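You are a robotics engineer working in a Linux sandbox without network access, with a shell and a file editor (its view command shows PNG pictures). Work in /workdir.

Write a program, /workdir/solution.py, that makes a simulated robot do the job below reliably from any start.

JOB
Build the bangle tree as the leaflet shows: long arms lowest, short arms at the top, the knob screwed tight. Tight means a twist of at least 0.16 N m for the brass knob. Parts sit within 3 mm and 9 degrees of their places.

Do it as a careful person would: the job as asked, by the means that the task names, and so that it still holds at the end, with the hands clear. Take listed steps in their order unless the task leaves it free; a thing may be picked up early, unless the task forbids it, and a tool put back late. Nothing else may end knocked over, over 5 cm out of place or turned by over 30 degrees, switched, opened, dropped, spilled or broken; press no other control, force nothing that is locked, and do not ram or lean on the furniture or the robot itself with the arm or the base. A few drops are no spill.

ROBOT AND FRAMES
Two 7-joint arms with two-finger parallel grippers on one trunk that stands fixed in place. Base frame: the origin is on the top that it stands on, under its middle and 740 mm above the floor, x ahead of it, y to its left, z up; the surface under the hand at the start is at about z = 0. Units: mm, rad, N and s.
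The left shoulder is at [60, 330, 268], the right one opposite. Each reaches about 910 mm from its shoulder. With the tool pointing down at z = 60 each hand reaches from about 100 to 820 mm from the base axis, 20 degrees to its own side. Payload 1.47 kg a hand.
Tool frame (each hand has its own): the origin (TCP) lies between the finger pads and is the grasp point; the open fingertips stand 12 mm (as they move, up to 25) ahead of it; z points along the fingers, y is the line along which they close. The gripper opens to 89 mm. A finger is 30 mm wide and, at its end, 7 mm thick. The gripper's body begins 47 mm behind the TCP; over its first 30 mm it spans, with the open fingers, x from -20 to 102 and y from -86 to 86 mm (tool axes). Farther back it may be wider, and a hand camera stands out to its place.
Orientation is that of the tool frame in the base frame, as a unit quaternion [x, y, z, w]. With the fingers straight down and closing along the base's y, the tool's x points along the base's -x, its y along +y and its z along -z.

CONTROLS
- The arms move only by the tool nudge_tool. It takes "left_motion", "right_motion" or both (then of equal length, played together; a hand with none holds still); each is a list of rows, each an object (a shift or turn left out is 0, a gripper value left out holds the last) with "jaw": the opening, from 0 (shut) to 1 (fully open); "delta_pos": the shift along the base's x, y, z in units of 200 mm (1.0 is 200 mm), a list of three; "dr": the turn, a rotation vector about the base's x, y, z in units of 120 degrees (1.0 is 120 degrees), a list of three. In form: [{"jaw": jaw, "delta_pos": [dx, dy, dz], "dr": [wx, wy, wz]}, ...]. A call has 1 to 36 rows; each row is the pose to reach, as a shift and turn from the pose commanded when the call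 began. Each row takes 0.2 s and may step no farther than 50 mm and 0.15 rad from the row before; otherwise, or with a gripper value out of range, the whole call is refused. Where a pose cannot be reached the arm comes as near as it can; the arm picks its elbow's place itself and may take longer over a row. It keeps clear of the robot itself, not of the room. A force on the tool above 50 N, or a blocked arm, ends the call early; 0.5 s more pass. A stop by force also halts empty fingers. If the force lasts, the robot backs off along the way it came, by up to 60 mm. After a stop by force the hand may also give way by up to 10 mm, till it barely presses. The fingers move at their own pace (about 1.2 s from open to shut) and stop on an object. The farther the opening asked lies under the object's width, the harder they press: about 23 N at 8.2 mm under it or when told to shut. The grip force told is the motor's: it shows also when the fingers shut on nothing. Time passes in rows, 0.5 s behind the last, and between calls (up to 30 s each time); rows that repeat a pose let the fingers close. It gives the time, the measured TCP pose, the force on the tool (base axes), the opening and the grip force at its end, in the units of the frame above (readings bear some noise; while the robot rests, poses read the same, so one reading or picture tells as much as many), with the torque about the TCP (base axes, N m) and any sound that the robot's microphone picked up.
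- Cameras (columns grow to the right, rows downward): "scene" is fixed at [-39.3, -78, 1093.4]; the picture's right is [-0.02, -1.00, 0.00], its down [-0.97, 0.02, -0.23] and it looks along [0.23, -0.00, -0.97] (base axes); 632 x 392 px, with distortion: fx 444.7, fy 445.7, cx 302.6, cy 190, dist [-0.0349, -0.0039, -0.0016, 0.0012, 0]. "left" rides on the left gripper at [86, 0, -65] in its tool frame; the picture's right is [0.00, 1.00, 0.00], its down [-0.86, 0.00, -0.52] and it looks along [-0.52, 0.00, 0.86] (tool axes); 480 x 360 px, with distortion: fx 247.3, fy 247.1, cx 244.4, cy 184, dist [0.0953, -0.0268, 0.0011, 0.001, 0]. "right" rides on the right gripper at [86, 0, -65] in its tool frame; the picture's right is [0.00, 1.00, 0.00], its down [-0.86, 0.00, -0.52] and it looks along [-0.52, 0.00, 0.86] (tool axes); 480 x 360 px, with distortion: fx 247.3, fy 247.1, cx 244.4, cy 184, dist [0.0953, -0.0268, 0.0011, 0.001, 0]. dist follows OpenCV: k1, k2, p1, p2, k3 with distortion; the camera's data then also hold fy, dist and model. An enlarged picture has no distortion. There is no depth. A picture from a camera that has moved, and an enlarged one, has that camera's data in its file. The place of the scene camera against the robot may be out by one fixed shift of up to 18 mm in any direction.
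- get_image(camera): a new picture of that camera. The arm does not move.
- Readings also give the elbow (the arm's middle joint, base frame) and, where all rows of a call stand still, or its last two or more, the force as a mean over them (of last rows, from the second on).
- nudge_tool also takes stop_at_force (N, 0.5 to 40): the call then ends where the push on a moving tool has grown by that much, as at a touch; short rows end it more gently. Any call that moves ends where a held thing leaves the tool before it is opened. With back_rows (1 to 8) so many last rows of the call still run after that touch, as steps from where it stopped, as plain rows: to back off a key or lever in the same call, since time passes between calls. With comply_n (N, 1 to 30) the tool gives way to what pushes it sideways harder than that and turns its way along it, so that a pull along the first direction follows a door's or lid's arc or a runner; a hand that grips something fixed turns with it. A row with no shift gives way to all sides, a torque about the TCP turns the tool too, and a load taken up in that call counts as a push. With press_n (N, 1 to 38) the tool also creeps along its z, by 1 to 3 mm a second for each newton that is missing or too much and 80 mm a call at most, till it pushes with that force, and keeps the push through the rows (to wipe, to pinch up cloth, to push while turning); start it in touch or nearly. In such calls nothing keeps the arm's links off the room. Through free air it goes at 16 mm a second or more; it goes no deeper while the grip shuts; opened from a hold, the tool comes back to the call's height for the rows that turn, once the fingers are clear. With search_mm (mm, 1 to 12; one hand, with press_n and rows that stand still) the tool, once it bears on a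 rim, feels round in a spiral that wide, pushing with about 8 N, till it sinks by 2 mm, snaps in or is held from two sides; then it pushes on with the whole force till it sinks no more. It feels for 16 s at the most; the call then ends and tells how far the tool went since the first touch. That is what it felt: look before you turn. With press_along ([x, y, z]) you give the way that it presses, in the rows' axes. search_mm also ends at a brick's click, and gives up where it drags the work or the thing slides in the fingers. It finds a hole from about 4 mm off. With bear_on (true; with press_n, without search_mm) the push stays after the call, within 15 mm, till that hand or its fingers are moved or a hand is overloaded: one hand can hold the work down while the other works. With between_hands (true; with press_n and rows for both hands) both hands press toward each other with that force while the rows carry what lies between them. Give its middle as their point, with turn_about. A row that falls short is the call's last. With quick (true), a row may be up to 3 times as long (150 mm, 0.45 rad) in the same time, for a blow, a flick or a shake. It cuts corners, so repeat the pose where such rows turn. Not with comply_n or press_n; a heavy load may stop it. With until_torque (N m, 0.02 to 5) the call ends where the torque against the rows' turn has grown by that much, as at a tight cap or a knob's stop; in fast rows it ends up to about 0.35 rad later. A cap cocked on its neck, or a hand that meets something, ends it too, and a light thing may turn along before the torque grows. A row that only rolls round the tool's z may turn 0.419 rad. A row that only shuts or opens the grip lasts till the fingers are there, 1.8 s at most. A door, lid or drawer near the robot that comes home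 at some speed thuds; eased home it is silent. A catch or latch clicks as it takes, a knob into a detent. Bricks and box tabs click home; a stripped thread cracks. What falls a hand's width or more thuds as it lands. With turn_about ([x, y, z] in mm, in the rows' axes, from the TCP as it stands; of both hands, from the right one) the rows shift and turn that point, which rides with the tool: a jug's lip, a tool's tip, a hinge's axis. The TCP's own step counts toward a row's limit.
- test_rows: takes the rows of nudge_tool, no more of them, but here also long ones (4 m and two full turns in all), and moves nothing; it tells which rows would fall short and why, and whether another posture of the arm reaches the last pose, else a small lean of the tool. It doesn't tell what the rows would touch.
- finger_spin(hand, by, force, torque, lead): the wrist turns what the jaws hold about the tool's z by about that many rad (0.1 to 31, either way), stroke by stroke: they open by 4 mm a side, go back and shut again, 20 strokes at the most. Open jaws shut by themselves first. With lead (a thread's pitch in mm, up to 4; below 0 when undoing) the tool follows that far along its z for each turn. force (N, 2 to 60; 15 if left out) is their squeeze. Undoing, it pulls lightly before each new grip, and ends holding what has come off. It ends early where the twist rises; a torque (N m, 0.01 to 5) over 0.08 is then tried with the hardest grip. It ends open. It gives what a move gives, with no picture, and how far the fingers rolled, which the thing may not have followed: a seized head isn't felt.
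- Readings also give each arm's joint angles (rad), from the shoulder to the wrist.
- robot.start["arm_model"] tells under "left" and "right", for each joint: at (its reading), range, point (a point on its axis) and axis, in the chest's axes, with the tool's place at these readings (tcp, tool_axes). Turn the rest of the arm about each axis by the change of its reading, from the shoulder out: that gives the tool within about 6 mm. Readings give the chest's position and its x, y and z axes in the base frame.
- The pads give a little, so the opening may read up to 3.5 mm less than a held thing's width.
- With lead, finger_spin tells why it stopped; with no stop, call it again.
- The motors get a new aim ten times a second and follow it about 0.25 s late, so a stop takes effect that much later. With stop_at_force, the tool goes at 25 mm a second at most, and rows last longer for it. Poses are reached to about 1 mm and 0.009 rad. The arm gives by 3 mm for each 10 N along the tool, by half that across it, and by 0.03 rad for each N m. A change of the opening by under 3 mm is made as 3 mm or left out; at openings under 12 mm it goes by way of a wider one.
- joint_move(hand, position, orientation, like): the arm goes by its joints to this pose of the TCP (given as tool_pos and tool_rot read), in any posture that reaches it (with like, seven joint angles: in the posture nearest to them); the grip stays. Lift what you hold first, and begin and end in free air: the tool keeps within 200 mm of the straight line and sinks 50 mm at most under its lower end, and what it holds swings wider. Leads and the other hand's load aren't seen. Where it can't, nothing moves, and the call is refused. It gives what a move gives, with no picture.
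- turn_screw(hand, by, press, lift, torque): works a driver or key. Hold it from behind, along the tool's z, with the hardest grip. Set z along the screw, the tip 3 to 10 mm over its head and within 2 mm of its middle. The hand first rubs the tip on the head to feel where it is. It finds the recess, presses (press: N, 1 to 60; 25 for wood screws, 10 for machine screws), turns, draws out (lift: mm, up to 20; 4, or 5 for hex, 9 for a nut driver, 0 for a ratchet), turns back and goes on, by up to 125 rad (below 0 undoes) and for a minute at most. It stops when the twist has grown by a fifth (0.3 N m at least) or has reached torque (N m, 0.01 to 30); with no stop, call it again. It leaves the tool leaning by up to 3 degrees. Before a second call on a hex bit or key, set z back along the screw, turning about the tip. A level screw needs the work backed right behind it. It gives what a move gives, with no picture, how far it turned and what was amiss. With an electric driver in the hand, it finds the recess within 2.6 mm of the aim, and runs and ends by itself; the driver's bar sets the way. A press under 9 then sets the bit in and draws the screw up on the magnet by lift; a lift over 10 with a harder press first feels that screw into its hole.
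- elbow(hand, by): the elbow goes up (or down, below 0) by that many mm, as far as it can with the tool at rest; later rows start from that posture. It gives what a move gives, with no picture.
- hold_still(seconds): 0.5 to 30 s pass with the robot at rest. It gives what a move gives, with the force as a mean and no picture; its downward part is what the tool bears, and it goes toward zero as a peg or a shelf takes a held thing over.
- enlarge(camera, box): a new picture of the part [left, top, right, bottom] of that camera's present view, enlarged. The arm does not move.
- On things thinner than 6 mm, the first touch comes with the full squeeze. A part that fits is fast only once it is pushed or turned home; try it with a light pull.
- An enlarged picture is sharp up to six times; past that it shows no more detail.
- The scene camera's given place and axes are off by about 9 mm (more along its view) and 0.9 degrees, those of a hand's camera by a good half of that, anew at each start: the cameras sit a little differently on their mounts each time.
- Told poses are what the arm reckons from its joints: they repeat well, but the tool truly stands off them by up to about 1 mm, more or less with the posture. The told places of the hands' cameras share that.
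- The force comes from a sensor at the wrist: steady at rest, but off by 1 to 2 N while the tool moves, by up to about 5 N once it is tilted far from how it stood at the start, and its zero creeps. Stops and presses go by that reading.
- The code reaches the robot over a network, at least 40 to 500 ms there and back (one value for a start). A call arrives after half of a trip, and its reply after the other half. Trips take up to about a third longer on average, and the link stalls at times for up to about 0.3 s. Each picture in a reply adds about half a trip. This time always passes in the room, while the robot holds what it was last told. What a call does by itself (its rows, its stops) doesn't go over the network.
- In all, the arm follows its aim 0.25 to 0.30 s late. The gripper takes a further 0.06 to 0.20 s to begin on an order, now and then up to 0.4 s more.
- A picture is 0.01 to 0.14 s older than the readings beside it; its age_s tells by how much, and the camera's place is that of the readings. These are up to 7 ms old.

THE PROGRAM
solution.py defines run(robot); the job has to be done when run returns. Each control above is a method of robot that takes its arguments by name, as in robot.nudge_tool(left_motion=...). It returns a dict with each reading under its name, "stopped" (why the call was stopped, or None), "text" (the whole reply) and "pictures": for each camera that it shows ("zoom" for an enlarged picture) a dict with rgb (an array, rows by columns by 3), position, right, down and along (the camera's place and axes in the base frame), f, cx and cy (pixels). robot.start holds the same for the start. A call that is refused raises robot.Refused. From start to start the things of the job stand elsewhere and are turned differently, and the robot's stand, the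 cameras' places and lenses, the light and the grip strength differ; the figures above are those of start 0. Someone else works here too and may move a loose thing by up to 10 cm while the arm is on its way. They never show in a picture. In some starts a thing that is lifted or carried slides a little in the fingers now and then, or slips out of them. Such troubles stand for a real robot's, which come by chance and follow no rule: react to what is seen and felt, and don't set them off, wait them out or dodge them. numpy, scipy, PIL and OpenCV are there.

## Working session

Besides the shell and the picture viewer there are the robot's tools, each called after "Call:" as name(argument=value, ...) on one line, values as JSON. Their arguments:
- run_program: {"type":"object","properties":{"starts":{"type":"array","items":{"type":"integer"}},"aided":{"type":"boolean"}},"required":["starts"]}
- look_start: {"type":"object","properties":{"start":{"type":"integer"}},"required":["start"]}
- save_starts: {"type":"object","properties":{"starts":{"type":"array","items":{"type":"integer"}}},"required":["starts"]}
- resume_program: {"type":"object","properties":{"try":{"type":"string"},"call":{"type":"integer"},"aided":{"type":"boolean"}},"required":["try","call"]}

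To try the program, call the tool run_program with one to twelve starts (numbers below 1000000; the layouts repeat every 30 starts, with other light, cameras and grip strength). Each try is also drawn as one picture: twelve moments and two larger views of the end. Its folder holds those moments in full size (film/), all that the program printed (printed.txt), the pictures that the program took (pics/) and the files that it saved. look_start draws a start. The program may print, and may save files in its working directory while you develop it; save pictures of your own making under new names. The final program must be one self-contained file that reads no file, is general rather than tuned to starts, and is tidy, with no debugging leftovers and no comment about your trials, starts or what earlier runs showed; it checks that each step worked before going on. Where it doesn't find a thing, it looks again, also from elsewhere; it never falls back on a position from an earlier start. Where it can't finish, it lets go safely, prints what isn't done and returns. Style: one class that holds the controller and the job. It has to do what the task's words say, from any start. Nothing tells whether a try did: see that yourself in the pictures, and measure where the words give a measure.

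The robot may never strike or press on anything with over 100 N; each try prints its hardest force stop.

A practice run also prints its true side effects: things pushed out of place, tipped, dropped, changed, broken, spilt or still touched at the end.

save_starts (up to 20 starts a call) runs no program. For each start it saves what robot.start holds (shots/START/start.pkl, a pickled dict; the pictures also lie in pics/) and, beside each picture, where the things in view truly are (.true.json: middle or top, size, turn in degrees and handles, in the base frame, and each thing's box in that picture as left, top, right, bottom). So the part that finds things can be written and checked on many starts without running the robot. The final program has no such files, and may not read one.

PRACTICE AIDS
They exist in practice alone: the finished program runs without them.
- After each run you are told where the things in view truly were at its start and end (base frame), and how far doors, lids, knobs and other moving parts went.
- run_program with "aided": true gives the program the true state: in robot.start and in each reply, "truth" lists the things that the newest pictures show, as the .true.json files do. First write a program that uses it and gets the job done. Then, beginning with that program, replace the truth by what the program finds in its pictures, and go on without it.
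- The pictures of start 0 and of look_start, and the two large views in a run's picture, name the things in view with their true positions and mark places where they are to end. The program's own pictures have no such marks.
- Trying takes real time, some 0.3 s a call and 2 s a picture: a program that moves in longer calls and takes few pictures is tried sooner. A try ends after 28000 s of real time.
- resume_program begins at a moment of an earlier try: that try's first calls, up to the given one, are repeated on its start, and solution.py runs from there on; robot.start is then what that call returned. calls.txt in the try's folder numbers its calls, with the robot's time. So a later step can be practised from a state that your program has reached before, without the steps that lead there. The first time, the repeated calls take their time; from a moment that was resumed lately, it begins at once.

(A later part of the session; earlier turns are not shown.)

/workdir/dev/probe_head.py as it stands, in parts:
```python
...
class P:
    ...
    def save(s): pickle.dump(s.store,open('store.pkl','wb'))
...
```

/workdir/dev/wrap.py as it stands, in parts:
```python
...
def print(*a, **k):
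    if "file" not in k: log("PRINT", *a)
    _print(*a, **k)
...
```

```bash
cd /workdir; sed -n 1476,1900p solution.py; cat runs/039_start54/printed.txt; cat dev/t_54.py
```

```text
    # -------------------------------------------------------------- planning

    def penalty(self, hand, tool):
        return sum(cost for other, bad, cost in self.shunned
                   if other == hand and norm(tool[:2, 3] - bad[:2, 3]) < 15 and gap(tool, bad)[1] < 0.2)

    def effort(self, hand, tool):
        return strain(hand, tool) + self.penalty(hand, tool)

    def rate(self, frames, choices, maps):
        """The cost of each pose and opening of the tool, by the part's frame, the choice and the hand."""
        def costs(tool, opening):
            efforts = [self.effort(hand, tool) for hand in BASES]
            if min(efforts) >= 100:
                return [effort + CROWDING[0] for effort in efforts]
            points = carry(tool, tool_skin(round(opening)))
            margin = clearance(maps, points) if base_distance(points[:, :2]).min() > BASE_ROOM else 0
            margins = [min(margin, clearance(maps, forearm_skin(hand, tool))) if margin and effort < 100 else 0
                       for hand, effort in zip(BASES, efforts)]
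            return [effort + CROWDING[margin] for effort, margin in zip(efforts, margins)]

        known, result = {}, []
        for frame, (tool, opening) in product(frames, choices):
            key = ((frame @ tool).round(2) + 0.0).tobytes(), opening
            if key not in known:
                known[key] = costs(frame @ tool, opening)
            result.append(known[key])
        return np.reshape(result, (-1, len(choices), 2))

    def taking_costs(self, frames, ways, maps):
        return self.rate(frames, [(way.taking, way.opening) for way in ways], maps) + [[way.cost] for way in ways]

    def giving_costs(self, frames, ways, maps):
        return self.rate(frames, [(way.turning @ way.holding, way.width + RELEASE_ROOM) for way in ways], maps)

    def plans(self, part, goals, purpose, extra=0.0):
        """Ways to bring the part to one of the goals, which may have extra costs."""
        ways, maps, hands = grasps(part.kind, purpose), self.obstacles(part), list(BASES)
        costs = self.taking_costs([part.frame], ways, maps)[0] + [1.5 * (hand != self.hand) for hand in hands]
        best = np.argsort(costs.min(1))[:None if purpose == "fit" else 30]
        ways = [ways[index] for index in best]
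        costs = costs[best] + self.giving_costs(goals, ways, maps) + np.reshape(extra, (-1, 1, 1))
        return [altered(ways[way], cost=costs[goal, way, hand], part=part, goal=goals[goal] @ ways[way].turning,
                        hand=hands[hand], purpose=purpose) for goal, way, hand in np.argwhere(costs < 100)]

    def spots(self, part):
        """Poses on the bare table, clear of everything and of the tree to come, where the part could be put down."""
        free = self.table & (self.heights(part) == 0) & (self.reserved == 0)
        margins = CELL * cv2.distanceTransform(free.astype(np.uint8), cv2.DIST_L2, 5)
        places = [np.array(place, float) for place in product(range(120, 600, 20), range(-900, 700, 20))]
        places = [place for place in places if 220 < base_distance(place) < 600 and margins[cells(place)] > 28]
        step, room = 45 if KINDS[part.kind].period > 90 else 90, 16 if part.kind in PARTS else 28
        places.sort(key=lambda place: norm(place - self.foot.frame[:2, 3]) - 4 * min(margins[cells(place)], 80))
        chosen, result = [], []
        for place in places:
            if len(chosen) < 25 and all(norm(place - other) > 65 for other in chosen):
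                frames = [pose((*place, 0), heading(part.frame[:, 0]) + turn) for turn in range(0, 360, step)]
                frames = [frame for frame in frames if margins[cells(carry(frame, part_skin(part.kind)))].min() > room]
                chosen, result = chosen + [place] * bool(frames), result + frames
        return result

    def detours(self, part, giving):
        """Ways to put the part down where it is easier to take, given the costs at the tree by grasp and hand."""
        spots, maps = self.spots(part), grown(np.maximum(self.heights(part), self.reserved))
        ways = DETOUR + np.array([gap(spot, part.frame)[0] + gap(spot, self.foot.frame)[0] for spot in spots]) / 600
        fitting = ways + (self.taking_costs(spots, grasps(upright(part.kind), "fit"), maps) + giving).min((1, 2))
        if part.kind in PARTS or KINDS[part.kind].askew:
            return self.plans(part, spots, "move", fitting)
        righting = ways + self.taking_costs(spots, grasps(part.kind, "right"), maps).min((1, 2))
        righting += fitting.min(initial=100) + 6
        return self.plans(part, spots, "right", fitting) + self.plans(part, spots, "move", righting)

    def choose(self, plans, limit=100):
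        """The best of the plans that the arms can carry out, or None. Poses out of reach are shunned."""
        tries = 0
        for plan in sorted(plans, key=lambda plan: plan.cost):
            take, give = plan.part.frame @ plan.taking, plan.goal @ plan.holding
            if plan.cost > limit or tries > 25:
                break
            if self.penalty(plan.hand, take) + self.penalty(plan.hand, give) >= 100:
                continue
            self.use(plan.hand)
            over, above = shifted(take, 100 * UP), shifted(give, max(POST_TOP + 20 - plan.goal[2, 3], 40) * UP)
            stops = [over, take, over, above, give]
            if abs(self.joints()[2]) > 1.2 and not self.in_reach(stops):
                self.park()
            if self.in_reach(stops):
                self.planned = [(plan.hand, take), (plan.hand, give)]
                return plan
            self.shun(give if self.in_reach([over, take]) else take)
            tries += 1
        return None

    def choose_site(self):
        """Where to build: where the foot stands if a hand gets all round it there, else the nearest such place.

        A foot that is moved anyway is also turned, so that no slot of the lowest hub faces the arm's base.
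        """
        here = self.foot.frame[:2, 3]
        places = here + np.array(list(product(range(-300, 301, 10), repeat=2)), float)
        margins = CELL * cv2.distanceTransform((self.room == 0).astype(np.uint8), cv2.DIST_L2, 5)[cells(places)]
        radii = base_distance(places)
        lengths = norm(places - here, axis=1)
        excesses = (335 - radii) / 14, (radii - 480) / 30, (175 - margins) / 16
        costs = sum(np.maximum(excess, 0) ** 2 for excess in excesses)
        costs += lengths / 60 + 6 * (lengths > 0) + 100 * (places[:, 0] < 200)
        passable = cv2.erode((self.table & (self.room == 0)).astype(np.uint8), disc(40))
        for share in np.linspace(0.3, 1, 8):
            costs += 100 * (lengths > 0) * (passable[cells(here + share * (places - here))] == 0)
        for part in self.loose:
            along = np.clip((places - here) @ (part.frame[:2, 3] - here) / np.maximum(lengths, 1) ** 2, 0, 1)
            size = norm(KINDS[part.kind].shape.corners[:, :2], axis=1).max()
            costs += 1.5 * (norm(here + along[:, None] * (places - here) - part.frame[:2, 3], axis=1) < 90 + size)
        site, turn = places[costs.argmin()], heading(self.foot.frame[:, 0])
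        if lengths[costs.argmin()] > 0:
            turn += wrap(heading(min((site - base for base in BASES.values()), key=norm)) + 45 - turn, 90)
        return pose((*site, 0), turn)

    def in_the_way(self, part, way):
        """Whether the part may lean on another, or lies on the foot's way, under the tree to come or too near it."""
        points = carry(part.frame, part_skin(part.kind))
        if KINDS[part.kind].askew or clearance(way, points) < 8:
            return True
        if part.kind != "dish" and clearance(grown(self.reserved), points) < 4:
            return True
        ways = grasps(upright(part.kind), "fit")
        maps = [grown(np.maximum(self.heights(part), more)) for more in (0, self.reserved)]
        now, later = (self.taking_costs([part.frame], ways, heights).min() for heights in maps)
        return part.kind != "dish" and later > min(now, 100) + 2.5

    # -------------------------------------------------------------- handling

    def holding(self):
        return abs(self.opening() - self.load.width) < 4

    def take(self, plan):
        """Grips the part. False if it lies otherwise than planned for."""
        part, about, planned = plan.part, KINDS[plan.part.kind], plan.part.frame
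        self.set_jaws(plan.opening)
        self.travel(shifted(planned @ plan.taking, 55 * UP))
        view = None if about.askew else self.measure(part)
        if gap(planned, part.frame)[0] > 4 or gap(planned, part.frame)[1] > 0.1:
            return False
        goal, pinching = levelled(part.frame) @ plan.taking, about.side and plan.purpose == "right"
        self.follow([shifted(goal, 35 * UP)])
        if not self.lower(shifted(goal, (3 if pinching else 0) * UP), 6, 5):
            if self.tool()[2, 3] > goal[2, 3] + (16 if about.askew else 3):
                self.shun(goal)
                raise RuntimeError(f"the fingers met something at the {part.kind}")
            self.play([shifted(self.aim(), UP)])
        if pinching:
            self.lower(shifted(goal, -2 * UP), 3, 1)
        elif about.length and plan.purpose == "fit":
            views = [view, self.look(carry(part.frame, about.shape.corners))]
            part.frame = fit(views, about.shape, part.frame, (1, 1, 1, 0.001, 0.004, 0.02), self.tree_blockers()).frame
        self.set_jaws(0)
        self.forget(part)
        part.width = self.opening()
        narrowest = 5 if about.askew else min(plan.width, about.width) - 4.6
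        if not narrowest < part.width < plan.width + (2.5 if plan.purpose == "fit" else 10):
            self.misses += [part.frame] * (part.width < 5)
            self.set_jaws(max(part.width, plan.width) + RELEASE_ROOM)
            raise RuntimeError(f"the fingers missed the {part.kind}")
        error = to_vector(inv(self.tool()) @ part.frame @ plan.taking)
        part.grip = from_vector(error * (1, 0, 1, 0, 1, 0)) @ inv(plan.holding)
        self.load = part
        if part is not self.foot:
            self.draw_out()
        return True

    def draw_out(self):
        """Draws the held part out from under the tree's arms, if it lies there."""
        points = carry(self.load.frame, part_skin(self.load.kind))
        tree = stamp([piece for part in self.built[2:] for piece in pieces(part.kind, self.placed(part))])
        if grown(tree)[1][cells(points)].any():
            points = (points - self.foot.frame[:3, 3]) * (1, 1, 0)
            outward, raised = points.mean(0) / norm(points.mean(0)), shifted(self.aim(), 14 * UP)
            self.follow([raised], [shifted(raised, max(TREE_RADIUS - (points @ outward).min(), 1) * outward)])

    def release(self):
        """Opens the fingers and draws them back along their faces."""
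        self.set_jaws(max(self.load.width, KINDS[self.load.kind].width) + RELEASE_ROOM)
        self.load, across = None, self.aim()[:3, 1]
        self.follow([shifted(self.aim(), 30 * (UP - across[2] * across))])

    def set_down(self, place, height=20.0):
        """Puts the held part on the table in that pose, feeling its way down from that height."""
        part = self.load
        goal = place @ inv(part.grip)
        self.travel(shifted(goal, height * UP))
        if height <= 20 or self.lower(shifted(goal, 20 * UP), 4, 5):
            self.lower(shifted(goal, -2 * UP), 4, 2)
        if self.tool()[2, 3] > goal[2, 3] + (14 if height <= 20 else 28):
            self.shun(goal)
            raise RuntimeError(f"the {part.kind} met something on the table")
        if not self.holding():
            raise RuntimeError(f"the {part.kind} has left the fingers")
        part.frame = levelled(self.tool() @ part.grip)
        self.loose += [part] * (part.kind in PARTS)
        self.release()
        if part.kind not in PARTS:
            self.find_parts(place[:3, 3])

    def put_back(self):
        """Puts the held part down where it came from, or else at a free spot; the tree may stand anywhere."""
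        part, maps, height = self.load, self.obstacles(), POST_TOP + 15
        places, tool = [levelled(part.frame), *self.spots(part)], shifted(inv(part.grip), 6 * UP)
        costs = self.rate(places, [(tool, part.width + RELEASE_ROOM)], maps)[:, 0, list(BASES).index(self.hand)]
        costs[0] += -2 if clearance(maps, carry(places[0], part_skin(part.kind) + UP)) else 100
        for index in np.argsort(costs)[:15]:
            if costs[index] < 90 and self.in_reach([shifted(places[index] @ tool, height * UP), places[index] @ tool]):
                return self.set_down(places[index], height)
        self.shunned = []
        self.park()
        raise RuntimeError(f"there is no place to put the {part.kind} down")

    def move_foot(self, site):
        """Carries the foot by its post, just clear of the table."""
        plan = self.choose(self.plans(self.foot, [site @ pose(yaw=turn) for turn in (0, -12, 12)], "move", (0, 1, 1)))
        if not plan:
            raise RuntimeError("no way was found to move the foot")
        if self.take(plan):
            try:
                self.follow([shifted(self.aim(), 10 * UP)], [shifted(plan.goal @ inv(self.foot.grip), 10 * UP)])
            finally:
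                self.lower(shifted(self.aim(), -13 * UP), 6, 1)
                self.foot.frame = levelled(self.tool() @ self.foot.grip)
                self.release()
            self.measure_foot()

    def prepare_site(self):
        """Clears the place where the tree is to stand and, if the foot has to be moved there, its way."""
        site = self.choose_site() if len(self.built) < 3 else self.foot.frame
        moving = bool(gap(site, self.foot.frame)[0] > 5)
        way = stamp([np.r_[carry(site, drum(76, 0, 50)), carry(self.foot.frame, drum(76, 0, 50))]] * moving)
        tree = [piece for kind, seat in [("foot", np.eye(4)), *TREE] for piece in pieces(kind, site @ seat)]
        self.reserved = np.maximum(way, stamp(tree + [carry(site, drum(118, 0, 90))] * moving))
        giving = [strain(hand, tool_pose((*site[:2, 3], 150), heading(site[:2, 3] - BASES[hand]))) for hand in BASES]
        for _ in self.loose[:]:
            parts = [part for part in self.loose if self.in_the_way(part, grown(way))]
            plan = next(filter(None, (self.choose(self.detours(part, giving)) for part in parts)), None)
            if not plan:
                break
            if self.take(plan):
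                self.set_down(plan.goal)
        if moving:
            if any(clearance(grown(way), carry(part.frame, part_skin(part.kind))) < 4 for part in self.loose):
                raise RuntimeError("the foot's way can't be cleared")
            self.move_foot(site)
        self.site_ready = gap(site, self.foot.frame)[0] < 10

    def press_down(self, height, stride, touches):
        """Goes down to that height, and after each touch gives way to what pushes sideways. True if it got there."""
        rest = self.force()
        for _ in range(touches):
            if self.lower(shifted(self.aim(), (height - self.aim()[2, 3]) * UP), 3, stride):
                return True
            if not self.holding():
                raise RuntimeError(f"the {self.load.kind} has left the fingers")
            push = (self.force() - rest) * (1, 1, 0)
            self.play([shifted(self.aim(), 0.6 * push / max(norm(push), 1) + UP)])
            stride = min(stride, 2)
        return False

    def sink(self, level, depth):
        """Lowers the held part by about that depth, to where the tool is at that level. True if it gets there."""
        part = self.load
        if KINDS[part.kind].length:
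            if not self.press_down(level + 3, 1.2, 2) and self.tool()[2, 3] > level + 6:
                return False
            self.check_arm([self.look(carry(self.tool() @ part.grip, KINDS[part.kind].shape.corners))], 3)
            self.check_tree()
            self.lower(shifted(self.aim(), (level - 1.5 - self.aim()[2, 3]) * UP), 4, 1)
            return True
        stages = [(THREAD_DEPTH + 3, 1.2)] if part.kind == "knob" else [(depth - 20, 1.2), (11, 5)]
        if not all(self.press_down(level + height, stride, 3) for height, stride in stages):
            return False
        goal = shifted(self.aim(), (level - 6 - self.aim()[2, 3]) * UP)
        if self.lower(goal, 4 if part.kind == "knob" else 10, 1):
            raise RuntimeError(f"nothing bears the {part.kind}")
        return part.kind != "knob" or self.tool()[2, 3] < level + THREAD_DEPTH + 1.3

    def insert(self):
        """Lowers the held part over the post or into its slot; where it sticks, tries again a little to the side."""
        part, length = self.load, KINDS[self.load.kind].length
        depth = SLOT_DEPTH if length else POST_TOP - part.seat[2, 3]
        hover = depth + (22 if length else 14)
        seat = self.placed(part) @ inv(part.grip)
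        self.travel(shifted(seat, max(hover, POST_TOP + 14 - part.seat[2, 3]) * UP))
        if length:
            self.check_tree()
            self.follow([shifted(seat, hover * UP)])
        for probes in PROBES:
            seat = self.sight(hover)
            self.follow([shifted(seat, (hover - 4) * UP)])
            for along, across in probes:
                start = shifted(seat, self.placed(part)[:3, :2] @ (along + (0.3 if length else 0), across))
                self.follow([shifted(start, (depth + 5) * UP)])
                if self.sink(seat[2, 3], depth):
                    return
                self.rise(seat[2, 3] + depth + 5 - self.aim()[2, 3])
            self.rise(hover - depth - 5)
        raise RuntimeError(f"the {part.kind} doesn't go into its place")

    def screw_down(self):
        """Spins the knob down its thread. True once it is tight."""
        for _ in range(7):
            self.call("finger_spin", hand=self.hand, by=31, force=20, torque=KNOB_TORQUE, lead=1.0)
            self.aims[self.hand] = self.tool()
            if "torque asked" in (self.reply["stopped"] or ""):
                return True
            if self.opening() < 20:
                raise RuntimeError("the knob has left the fingers")
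        return False

    # -------------------------------------------------------------- the job

    def confirm(self, part):
        """Counts the part as built if it is seen in its place, from one of several sides."""
        self.built.append(part)
        for slant in (39, 15, 28):
            with suppress(RuntimeError):
                if self.inspect_tree(slant):
                    self.pending, self.tries = None, 0
                    return True
                if slant == 15:
                    self.find_foot()
        self.built.pop()
        return False

    def add(self, kind, seat):
        """Does one step of the leaflet, or first moves its part to where that can be done."""
        parts = [part for part in self.loose if upright(part.kind) == kind]
        if not parts:
            raise RuntimeError(f"no {kind} is to be seen")
        seats = [seat @ pose(yaw=yaw) for yaw in range(0, 360, 90 if "hub" in kind else 15)]
        if KINDS[kind].length:
            seats = [self.hub().seat @ slot for slot in slots(kind)]
            seats = [seat for seat in seats if all(gap(seat, part.seat)[0] > 20 for part in self.built)]
        goals = [self.foot.frame @ seat for seat in seats]
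        plans = [plan for part in parts if part.kind == kind for plan in self.plans(part, goals, "fit")]
        shunned, plan = len(self.shunned), self.choose(plans, 7)
        if not plan:
            giving = self.giving_costs(goals, grasps(kind, "fit"), self.obstacles()).min(0)
            if kind == "long arm" and giving.min() >= 100:
                return self.move_foot(self.foot.frame @ pose(yaw=45))
            plan = self.choose(plans + [plan for part in parts for plan in self.detours(part, giving)])
        if not plan:
            if len(self.shunned) == shunned:
                self.shunned, self.loose = [], [part for part in self.loose if upright(part.kind) != kind]
            self.park()
            raise RuntimeError(f"no way was found to bring a {kind} to its place")
        if self.take(plan):
            if plan.purpose == "fit":
                self.fit_part(plan.part, inv(self.foot.frame) @ plan.goal)
            else:
                self.set_down(plan.goal)

    def fit_part(self, part, seat):
        """Puts the held part into its seat, screws it down if it is the knob, and checks the result."""
        part.seat, self.pending = seat, part
        self.insert()
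        self.tight = part.kind == "knob" and self.holding() and self.screw_down()
        self.release()
        if not self.confirm(part):
            raise RuntimeError(f"the {part.kind} isn't in its place")

    def empty_hand(self):
        self.climb(270)
        if self.load and self.holding():
            self.put_back()
        self.load = None
        self.set_jaws(14)

    def recover(self):
        """After a setback gets the hand free and empty, and looks at what has changed, last of all on the tree."""
        place = self.tool()[:3, 3]
        self.shunned += [(hand, tool, 1.5) for hand, tool in self.planned]
        self.planned = []
        self.empty_hand()
        if self.foot:
            self.find_foot()
            self.find_parts(place)
        if self.pending and self.pending.kind in self.missing():
            self.confirm(self.pending)
        self.pending = None

    def advance(self):
        if not self.foot:
            self.survey()
            if self.missing():
                self.find_parts(self.foot.frame[:3, 3])
        elif not self.site_ready:
            self.prepare_site()
        else:
            self.add(*TREE[len(self.built)])

    def build(self):
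        troubled = False
        while len(self.built) < len(TREE) and self.tries < 20:
            self.tries += 1
            try:
                if troubled:
                    self.recover()
                troubled = False
                if len(self.built) < len(TREE):
                    self.advance()
            except (RuntimeError, ValueError, LookupError, cv2.error, self.robot.Refused) as setback:
                print("Setback:", setback)
                troubled = True
        self.finish()

    def finish(self):
        """Lets go of what is held, clears the hands and tells what isn't done."""
        for step in (self.empty_hand, self.empty_hand, self.park):
            with suppress(RuntimeError):
                step()
        if len(self.built) < len(TREE):
            print("Not done; not on the tree:", ", ".join(kind for kind, _ in TREE[len(self.built):]))
        else:
            print("The tree is built and its knob is tight." if self.tight else "Not done: the knob isn't tight.")


def run(robot):
    TreeBuilder(robot).build()
Setback: the tree isn't where it was
Setback: the tree isn't where it was
Setback: the tree isn't where it was
Setback: the medium arm has shifted in the fingers
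Setback: the tree isn't where it was
The tree is built and its knob is tight.
from lib import *
run='/workdir/runs/039_start54'
def load(n):
    p=json.load(open(f'{run}/pics/{n}_zoom.json')); p['rgb']=cv2.imread(f'{run}/pics/{n}_zoom.png')[:,:,::-1].copy(); return mkview(p)
ims=[]
for pair,kind,z,yaw in (((355,360),'pale hub',56,1),((412,417),'pale hub',56,1),((470,475),'pale hub',56,1),((542,548),'pale hub',56,1),((615,620),'pale hub',56,1),((688,693),'pale hub',56,1),((838,843),'dark hub',110,46),((894,899),'dark hub',110,46),((963,968),'dark hub',110,46)):
    m=KINDS[kind].shape; V=[load(n) for n in pair]; F=[]
    for v in V:
        G=[search(v,m,[pose((311,-531,z+h),yaw+t) for t in range(-8,9,2)],8)[0] for h in (-6,-3,0,3,6)]
        F.append(best_fit([v],m,G,(5,5,5,.01,.01,.05)))
    j=best_fit(V,m,[f.frame for f in F],(5,5,5,.01,.01,.05))
    print(pair,' '.join('%.2f %s'%(f.share,br(f.frame)) for f in F),'joint %.2f'%j.share,br(j.frame))
    if pair[0] in (542,615,894): ims+=[draw(v,[(m,f.frame)]) for v,f in zip(V,F)]
tile(ims,3,'/workdir/pics/a.png')
```

```bash
cd /workdir; nproc; ls runs/039_start45 runs/039_start45/film; python3 -c "
from PIL import Image
im=Image.open('runs/039_start45/film.png'); print(im.size)"; for d in runs/036_* runs/037_* runs/039_*; do stat -c '%y %n' $d/printed.txt; done
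```

```text
2
runs/039_start45:
calls.txt
film
film.png
pics
printed.txt
solution.py

runs/039_start45/film:
00_0s.png
01_51s.png
02_89s.png
03_211s.png
04_313s.png
05_491s.png
06_678s.png
07_978s.png
08_1142s.png
09_1406s.png
10_1644s.png
11_1960s.png
(1280, 1000)
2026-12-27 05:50:17.895538046 +0000 runs/036_start40/printed.txt
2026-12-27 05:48:02.699390128 +0000 runs/036_start50/printed.txt
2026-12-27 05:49:47.215385434 +0000 runs/036_start52/printed.txt
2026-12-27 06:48:58.124556627 +0000 runs/037_start30/printed.txt
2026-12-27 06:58:33.963493798 +0000 runs/037_start31/printed.txt
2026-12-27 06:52:50.775215519 +0000 runs/037_start32/printed.txt
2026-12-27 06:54:12.747962751 +0000 runs/037_start35/printed.txt
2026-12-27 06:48:10.844693534 +0000 runs/037_start41/printed.txt
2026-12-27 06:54:30.873519492 +0000 runs/037_start44/printed.txt
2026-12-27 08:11:26.499003741 +0000 runs/039_start45/printed.txt
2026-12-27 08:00:47.895032420 +0000 runs/039_start47/printed.txt
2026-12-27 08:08:30.663011638 +0000 runs/039_start48/printed.txt
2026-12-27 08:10:50.983005336 +0000 runs/039_start51/printed.txt
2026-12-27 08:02:31.019254139 +0000 runs/039_start53/printed.txt
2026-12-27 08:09:24.671009212 +0000 runs/039_start54/printed.txt
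```

```bash
cd /workdir; python3 -c "
from PIL import Image
S=[45,47,48,51,53,54]
out=Image.new('RGB',(1920,1200))
for i,s in enumerate(S):
    im=Image.open(f'runs/039_start{s}/film.png').crop((0,600,1280,1000))
    out.paste(im.resize((960,300)),((i%2)*960,(i//2)*300))
out.crop((0,0,1920,900)).save('pics/a.png')"
```

```text
(no output)
```

View /workdir/pics/a.png

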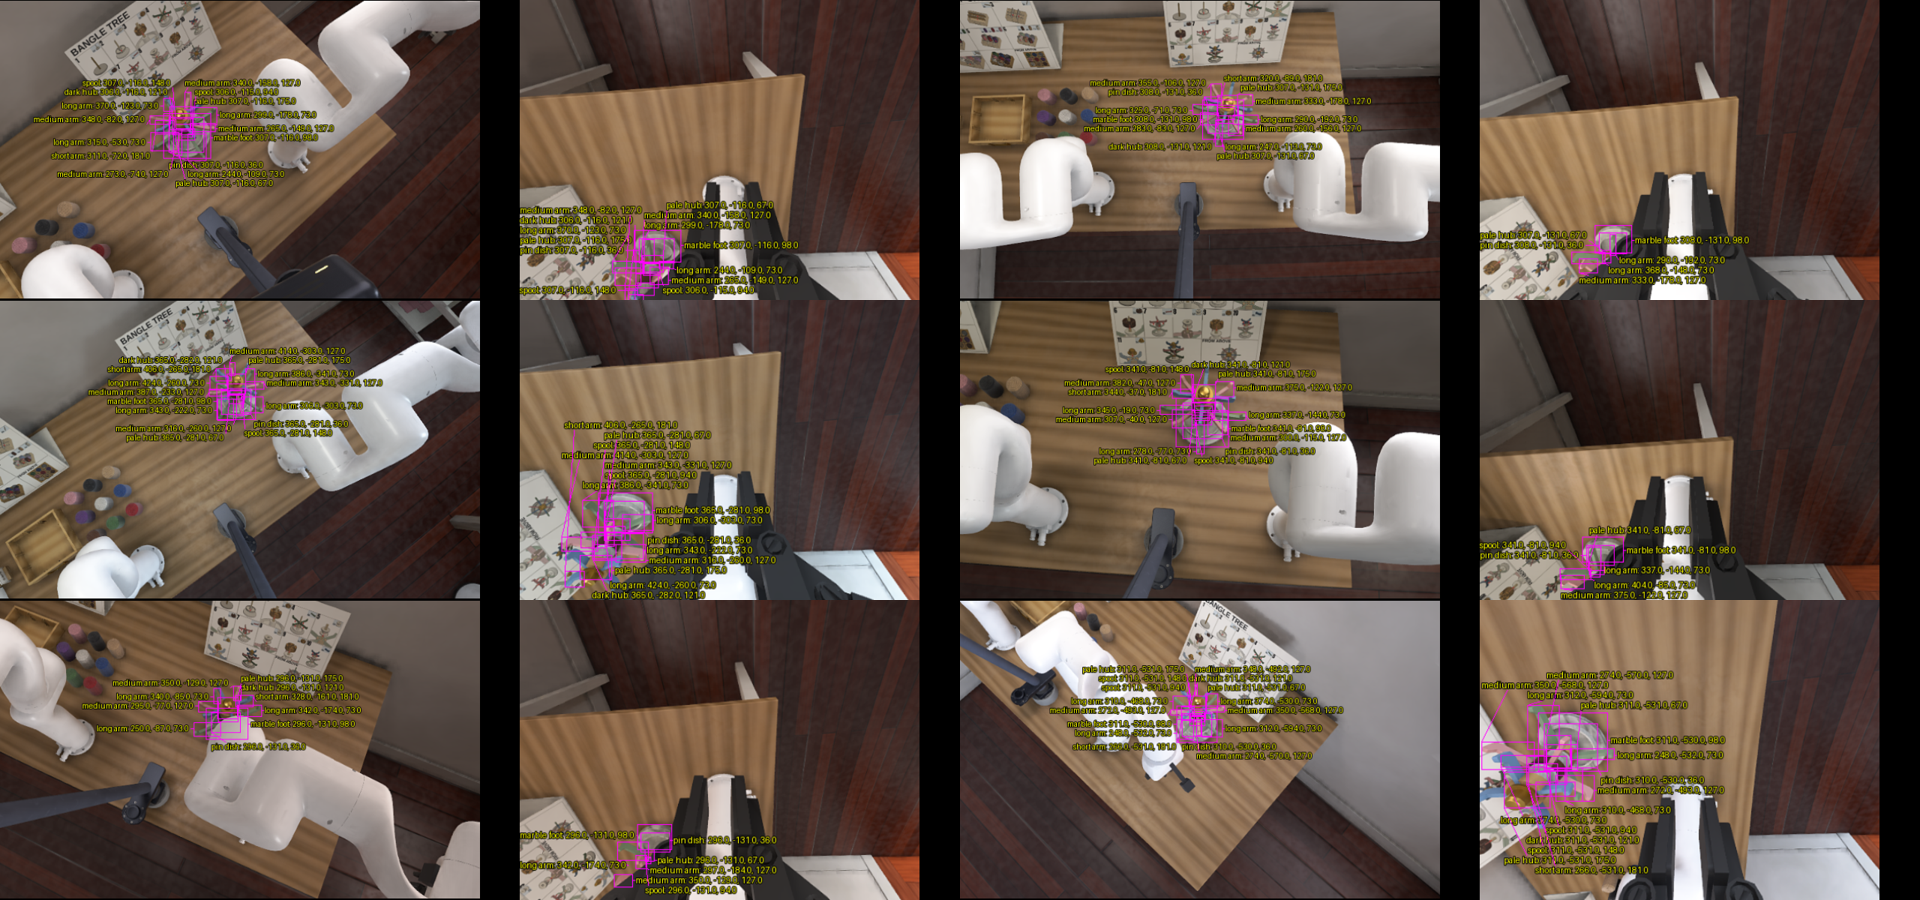

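```bash
cd /workdir; cat > dev/last.py <<'E'
import sys,glob
from PIL import Image, ImageDraw
run=sys.argv[1]; D=sorted(glob.glob(f'/workdir/runs/{run}_start*'))
W,H=640,480; n=len(D); out=Image.new('RGB',(3*W,((n+2)//3)*H))
for i,d in enumerate(D):
    P=sorted(glob.glob(d+'/pics/*_zoom.png'),key=lambda p:int(p.split('/')[-1].split('_')[0]))
    im=Image.open(P[-1]).convert('RGB').resize((W,H)); ImageDraw.Draw(im).text((5,5),d.split('/')[-1],fill=(255,0,0))
    out.paste(im,((i%3)*W,(i//3)*H))
out.save('/workdir/pics/a.png')
E
python3 dev/last.py 039; for s in 45 47 48 51 53 54; do grep -i spin runs/039_start$s/calls.txt | tail -2 | cut -c1-220; done
```

```text
1546 1916.2 s finger_spin
1547 1941.8 s finger_spin
1152 1501.5 s finger_spin
1153 1535.2 s finger_spin
1458 1771.9 s finger_spin
1459 1797.6 s finger_spin
1600 2069.1 s finger_spin
1601 2102.4 s finger_spin
1219 1489.1 s finger_spin
1220 1514.7 s finger_spin
1541 1846.7 s finger_spin
1542 1872.7 s finger_spin
```

View /workdir/pics/a.png

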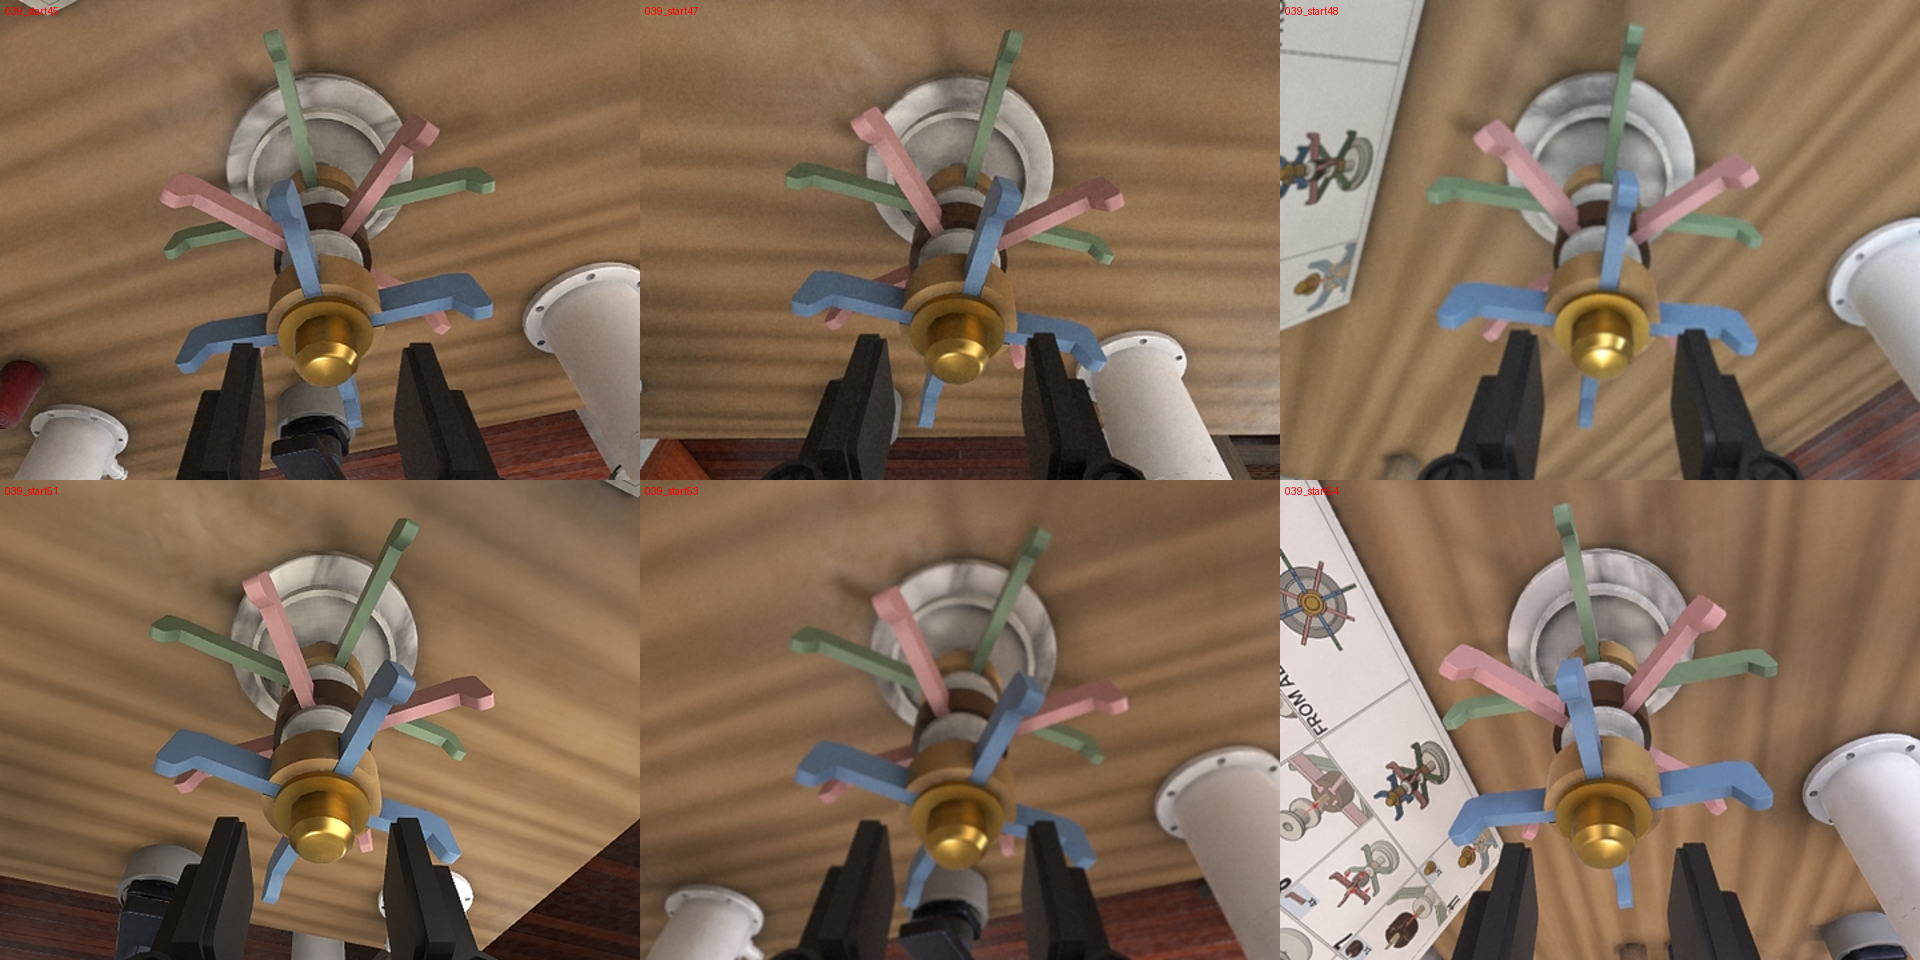

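```bash
cd /workdir; cat dev/lib.py; sed -n 560,598p solution.py; ls runs/039_start54/pics | head -30; cd dev; python3 t_54.py
```

```text
import glob,pickle,json,sys,time
sys.path.insert(0,'/workdir/dev')
for _f in sorted(glob.glob('/workdir/dev/src/*.py')): exec(compile(open(_f).read(),_f,'exec'))
np.set_printoptions(precision=2,suppress=True,linewidth=170)
def camT(p):
    T=np.eye(4); M=np.c_[p['right'],p['down'],p['along']]; u,_,v=np.linalg.svd(M); T[:3,:3]=u@v; T[:3,3]=p['position']; return T
def mkview(p,X=np.eye(4)):
    return Record(rgb=p['rgb'],f=p['f'],centre=np.array([p['cx'],p['cy']]),frame=camT(p)@X,told=camT(p),fields={},blockers=[])
def toolT(p,q):
    T=np.eye(4); T[:3,:3]=Rotation.from_quat(q).as_matrix(); T[:3,3]=p; return T
def draw(view,items,k=1,txt=None,blockers=()):
    im=cv2.resize(np.ascontiguousarray(view.rgb[:,:,::-1]),None,fx=k,fy=k,interpolation=cv2.INTER_CUBIC)
    for model,T in items:
        P,N=visible_edges(view,model,T,blockers)
        if not len(P): continue
        uv,z=project(view,P); o,w=edge_offsets(view,P,N,1.0)
        for u,oo,ww in zip(uv,o,w):
            c=(0,255,0) if ww>0.2 and abs(oo)<max(1,0.2*view.f/z.mean()) else (0,0,255)
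            cv2.circle(im,tuple(int(round(((x+0.5)*k-0.5)*16)) for x in u),16,c,-1,cv2.LINE_AA,4)
    if txt: cv2.putText(im,txt,(4,16),0,0.5,(0,255,255),1,cv2.LINE_AA)
    return im
def tile(ims,cols,out):
    H=max(i.shape[0] for i in ims); W=max(i.shape[1] for i in ims); T=[]
    for i in ims:
        c=np.zeros((H,W,3),np.uint8); c[:i.shape[0],:i.shape[1]]=i; T.append(c)
    while len(T)%cols: T.append(np.zeros_like(T[0]))
    cv2.imwrite(out,np.vstack([np.hstack(T[i:i+cols]) for i in range(0,len(T),cols)]))
def loadviews(n,s,fix=True):
    run=f'/workdir/runs/{n:03d}_start{s}'; V={k['number']:Record(**k,fields={}) for k in pickle.load(open(run+'/views.pkl','rb'))}
    S=pickle.load(open(run+'/survey.pkl','rb'))
    if fix:
        for i,v in V.items():
            if i<=S.get('n',9): v.frame=v.frame@S['mounts'][v.hand]
    return V,S
def offline(n,s):
    S=pickle.load(open(f'/workdir/runs/{n:03d}_start{s}/survey.pkl','rb'))
    b=TreeBuilder(Record(Refused=KeyError,start={'pictures':{'left':None,'right':None}})); b.hand='right'
    b.room=S['room'].astype(np.float32); b.room[b.room==330]=0; b.room=np.maximum(b.room,stamp(ROBOT)); b.table=S['table']; P=[Record(kind=k,frame=f) for k,f in S['parts']]; b.foot=P[0]; b.loose=P[1:]
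    return b
def showmap(H,table,parts):
    im=cv2.applyColorMap((np.sqrt(H/300).clip(0,1)*255).astype(np.uint8),cv2.COLORMAP_JET); im[H==0]=90; im[(table>0)&(H==0)]=255
    S=stamp([carry(p.frame,c) for p in parts for c in KINDS[p.kind].shape.pieces]); im[S>0]=(0,0,0)
    return np.ascontiguousarray(im[::-1,::-1][60:500,150:950])
import gzip
def loadstate(n,s,c):
    b=TreeBuilder.__new__(TreeBuilder); vars(b).update(pickle.load(gzip.open(f'/workdir/runs/{n:03d}_start{s}/states/{c}.pkl','rb')))
    b.room=b.room.astype(np.float32); b.reserved=b.reserved.astype(np.float32); return b
def br(T):
    e=Rotation.from_matrix(T[:3,:3]).as_euler('ZYX',degrees=True); return "[%.1f %.1f %.1f|%.1f %.1f %.1f]"%(*T[:3,3],*e)
    return [part for kind in KINDS for part in [part for part in parts if part.kind == kind][:KINDS[kind].count]]


def adjoint(frame):
    """Turns a small motion in the axes of `frame` into the same motion in the axes that it is given in."""
    turn = frame[:3, :3]
    return np.block([[turn, np.cross(frame[:3, 3], turn.T).T], [np.zeros((3, 3)), turn]])


def calibrate(views, parts):
    """For each hand the correction of its camera's told pose that makes the views agree on the parts."""
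    hands = sorted({view.hand for view in views})
    spreads = np.r_[[8, 8, 8, 0.015, 0.015, 0.015] * len(hands), [0.3, 0.3, 0.3, 6e-4, 6e-4, 6e-4] * len(views),
                    [30, 30, 0.2, 0.002, 0.002, 0.5] * len(parts)]
    slot = np.eye(len(spreads)).reshape(-1, 6, len(spreads))
    slopes, errors = [], []
    for (i, view), (j, part) in product(enumerate(views, len(hands)), enumerate(parts, len(hands) + len(views))):
        seen = recognise(view, part.kind, [part.frame], 14)
        if seen:
            root = np.linalg.cholesky(seen.information + 1e-9 * np.eye(6)).T
            camera = adjoint(inv(seen.frame) @ view.frame) @ (slot[hands.index(view.hand)] + slot[i])
            slopes.append(root @ (slot[j] - camera))
            errors.append(root @ to_vector(inv(part.frame) @ seen.frame))
    slopes, errors = np.reshape(slopes, (-1, 6, len(spreads))), np.reshape(errors, (-1, 6))
    weights = np.ones(len(errors))
    for _ in range(8):
        weighted = slopes * weights[:, None, None]
        change = np.linalg.solve(np.tensordot(weighted, slopes, ((0, 1), (0, 1))) + np.diag(spreads ** -2.0),
                                 np.tensordot(errors, weighted))
        weights = 1 / (1 + ((slopes @ change - errors) ** 2).sum(1) / 6)
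    return dict(zip(hands, map(from_vector, change.reshape(-1, 6))))


# ------------------------------------------------------------------ paths

BASES = {"left": np.array([60.0, 330.0]), "right": np.array([60.0, -330.0])}
SHOULDER_HEIGHT, ELBOW_HEIGHT, WRIST = 268.0, 550.0, (0.0, 0.0, -247.0)
CAMERA = pose((86.3, 0, -65.2)) @ pose(pitch=-31.1) @ pose(yaw=90)

000_left.json
000_left.png
000_right.json
000_right.png
000_scene.json
000_scene.png
012_zoom.json
012_zoom.png
020_zoom.json
020_zoom.png
025_zoom.json
025_zoom.png
032_zoom.json
032_zoom.png
039_zoom.json
039_zoom.png
046_zoom.json
046_zoom.png
058_zoom.json
058_zoom.png
065_zoom.json
065_zoom.png
072_zoom.json
072_zoom.png
082_zoom.json
082_zoom.png
086_zoom.json
086_zoom.png
093_zoom.json
093_zoom.png
(355, 360) 0.76 [311.1 -527.3 66.1|6.3 -0.0 0.1] 0.80 [311.1 -527.5 65.9|6.3 0.0 -0.0] joint 0.78 [311.1 -527.4 66.0|6.3 -0.0 0.0]
(412, 417) 0.81 [311.0 -532.8 65.5|6.1 0.1 0.4] 0.73 [310.9 -532.6 66.1|6.1 0.1 0.5] joint 0.72 [311.2 -532.6 65.9|6.0 0.1 0.3]
(470, 475) 0.78 [315.1 -534.5 65.8|5.7 0.7 0.1] 0.71 [315.7 -533.6 65.7|6.0 0.6 0.1] joint 0.66 [315.3 -534.9 65.3|5.8 0.9 0.0]
(542, 548) 0.70 [315.9 -527.6 65.0|5.7 0.2 0.0] 0.73 [314.8 -528.6 64.5|5.7 0.5 -0.1] joint 0.40 [314.3 -528.4 65.4|5.9 1.2 -0.6]
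(615, 620) 0.76 [314.4 -528.3 66.1|5.8 0.3 -0.1] 0.77 [312.9 -529.2 65.6|5.6 0.5 -0.1] joint 0.38 [312.8 -529.2 66.3|5.9 0.5 -1.3]
(688, 693) 0.73 [315.9 -528.1 65.4|5.7 0.2 -0.1] 0.71 [315.0 -529.3 65.3|5.6 0.4 -0.2] joint 0.59 [314.4 -529.0 66.0|5.8 0.7 -0.4]
(838, 843) 0.68 [307.8 -529.4 119.4|50.9 -0.1 0.1] 0.72 [307.8 -529.2 119.4|51.0 -0.0 0.0] joint 0.70 [307.9 -529.4 119.5|51.0 -0.0 0.0]
(894, 899) 0.71 [313.1 -535.3 120.4|50.4 0.3 0.4] 0.70 [313.1 -534.5 120.1|51.4 0.2 0.5] joint 0.49 [313.5 -534.3 120.6|50.7 0.1 0.6]
(963, 968) 0.71 [313.2 -526.6 120.0|50.9 0.2 0.3] 0.75 [313.0 -527.2 119.9|50.9 0.3 0.3] joint 0.70 [313.1 -527.1 120.1|51.0 0.2 0.1]
```

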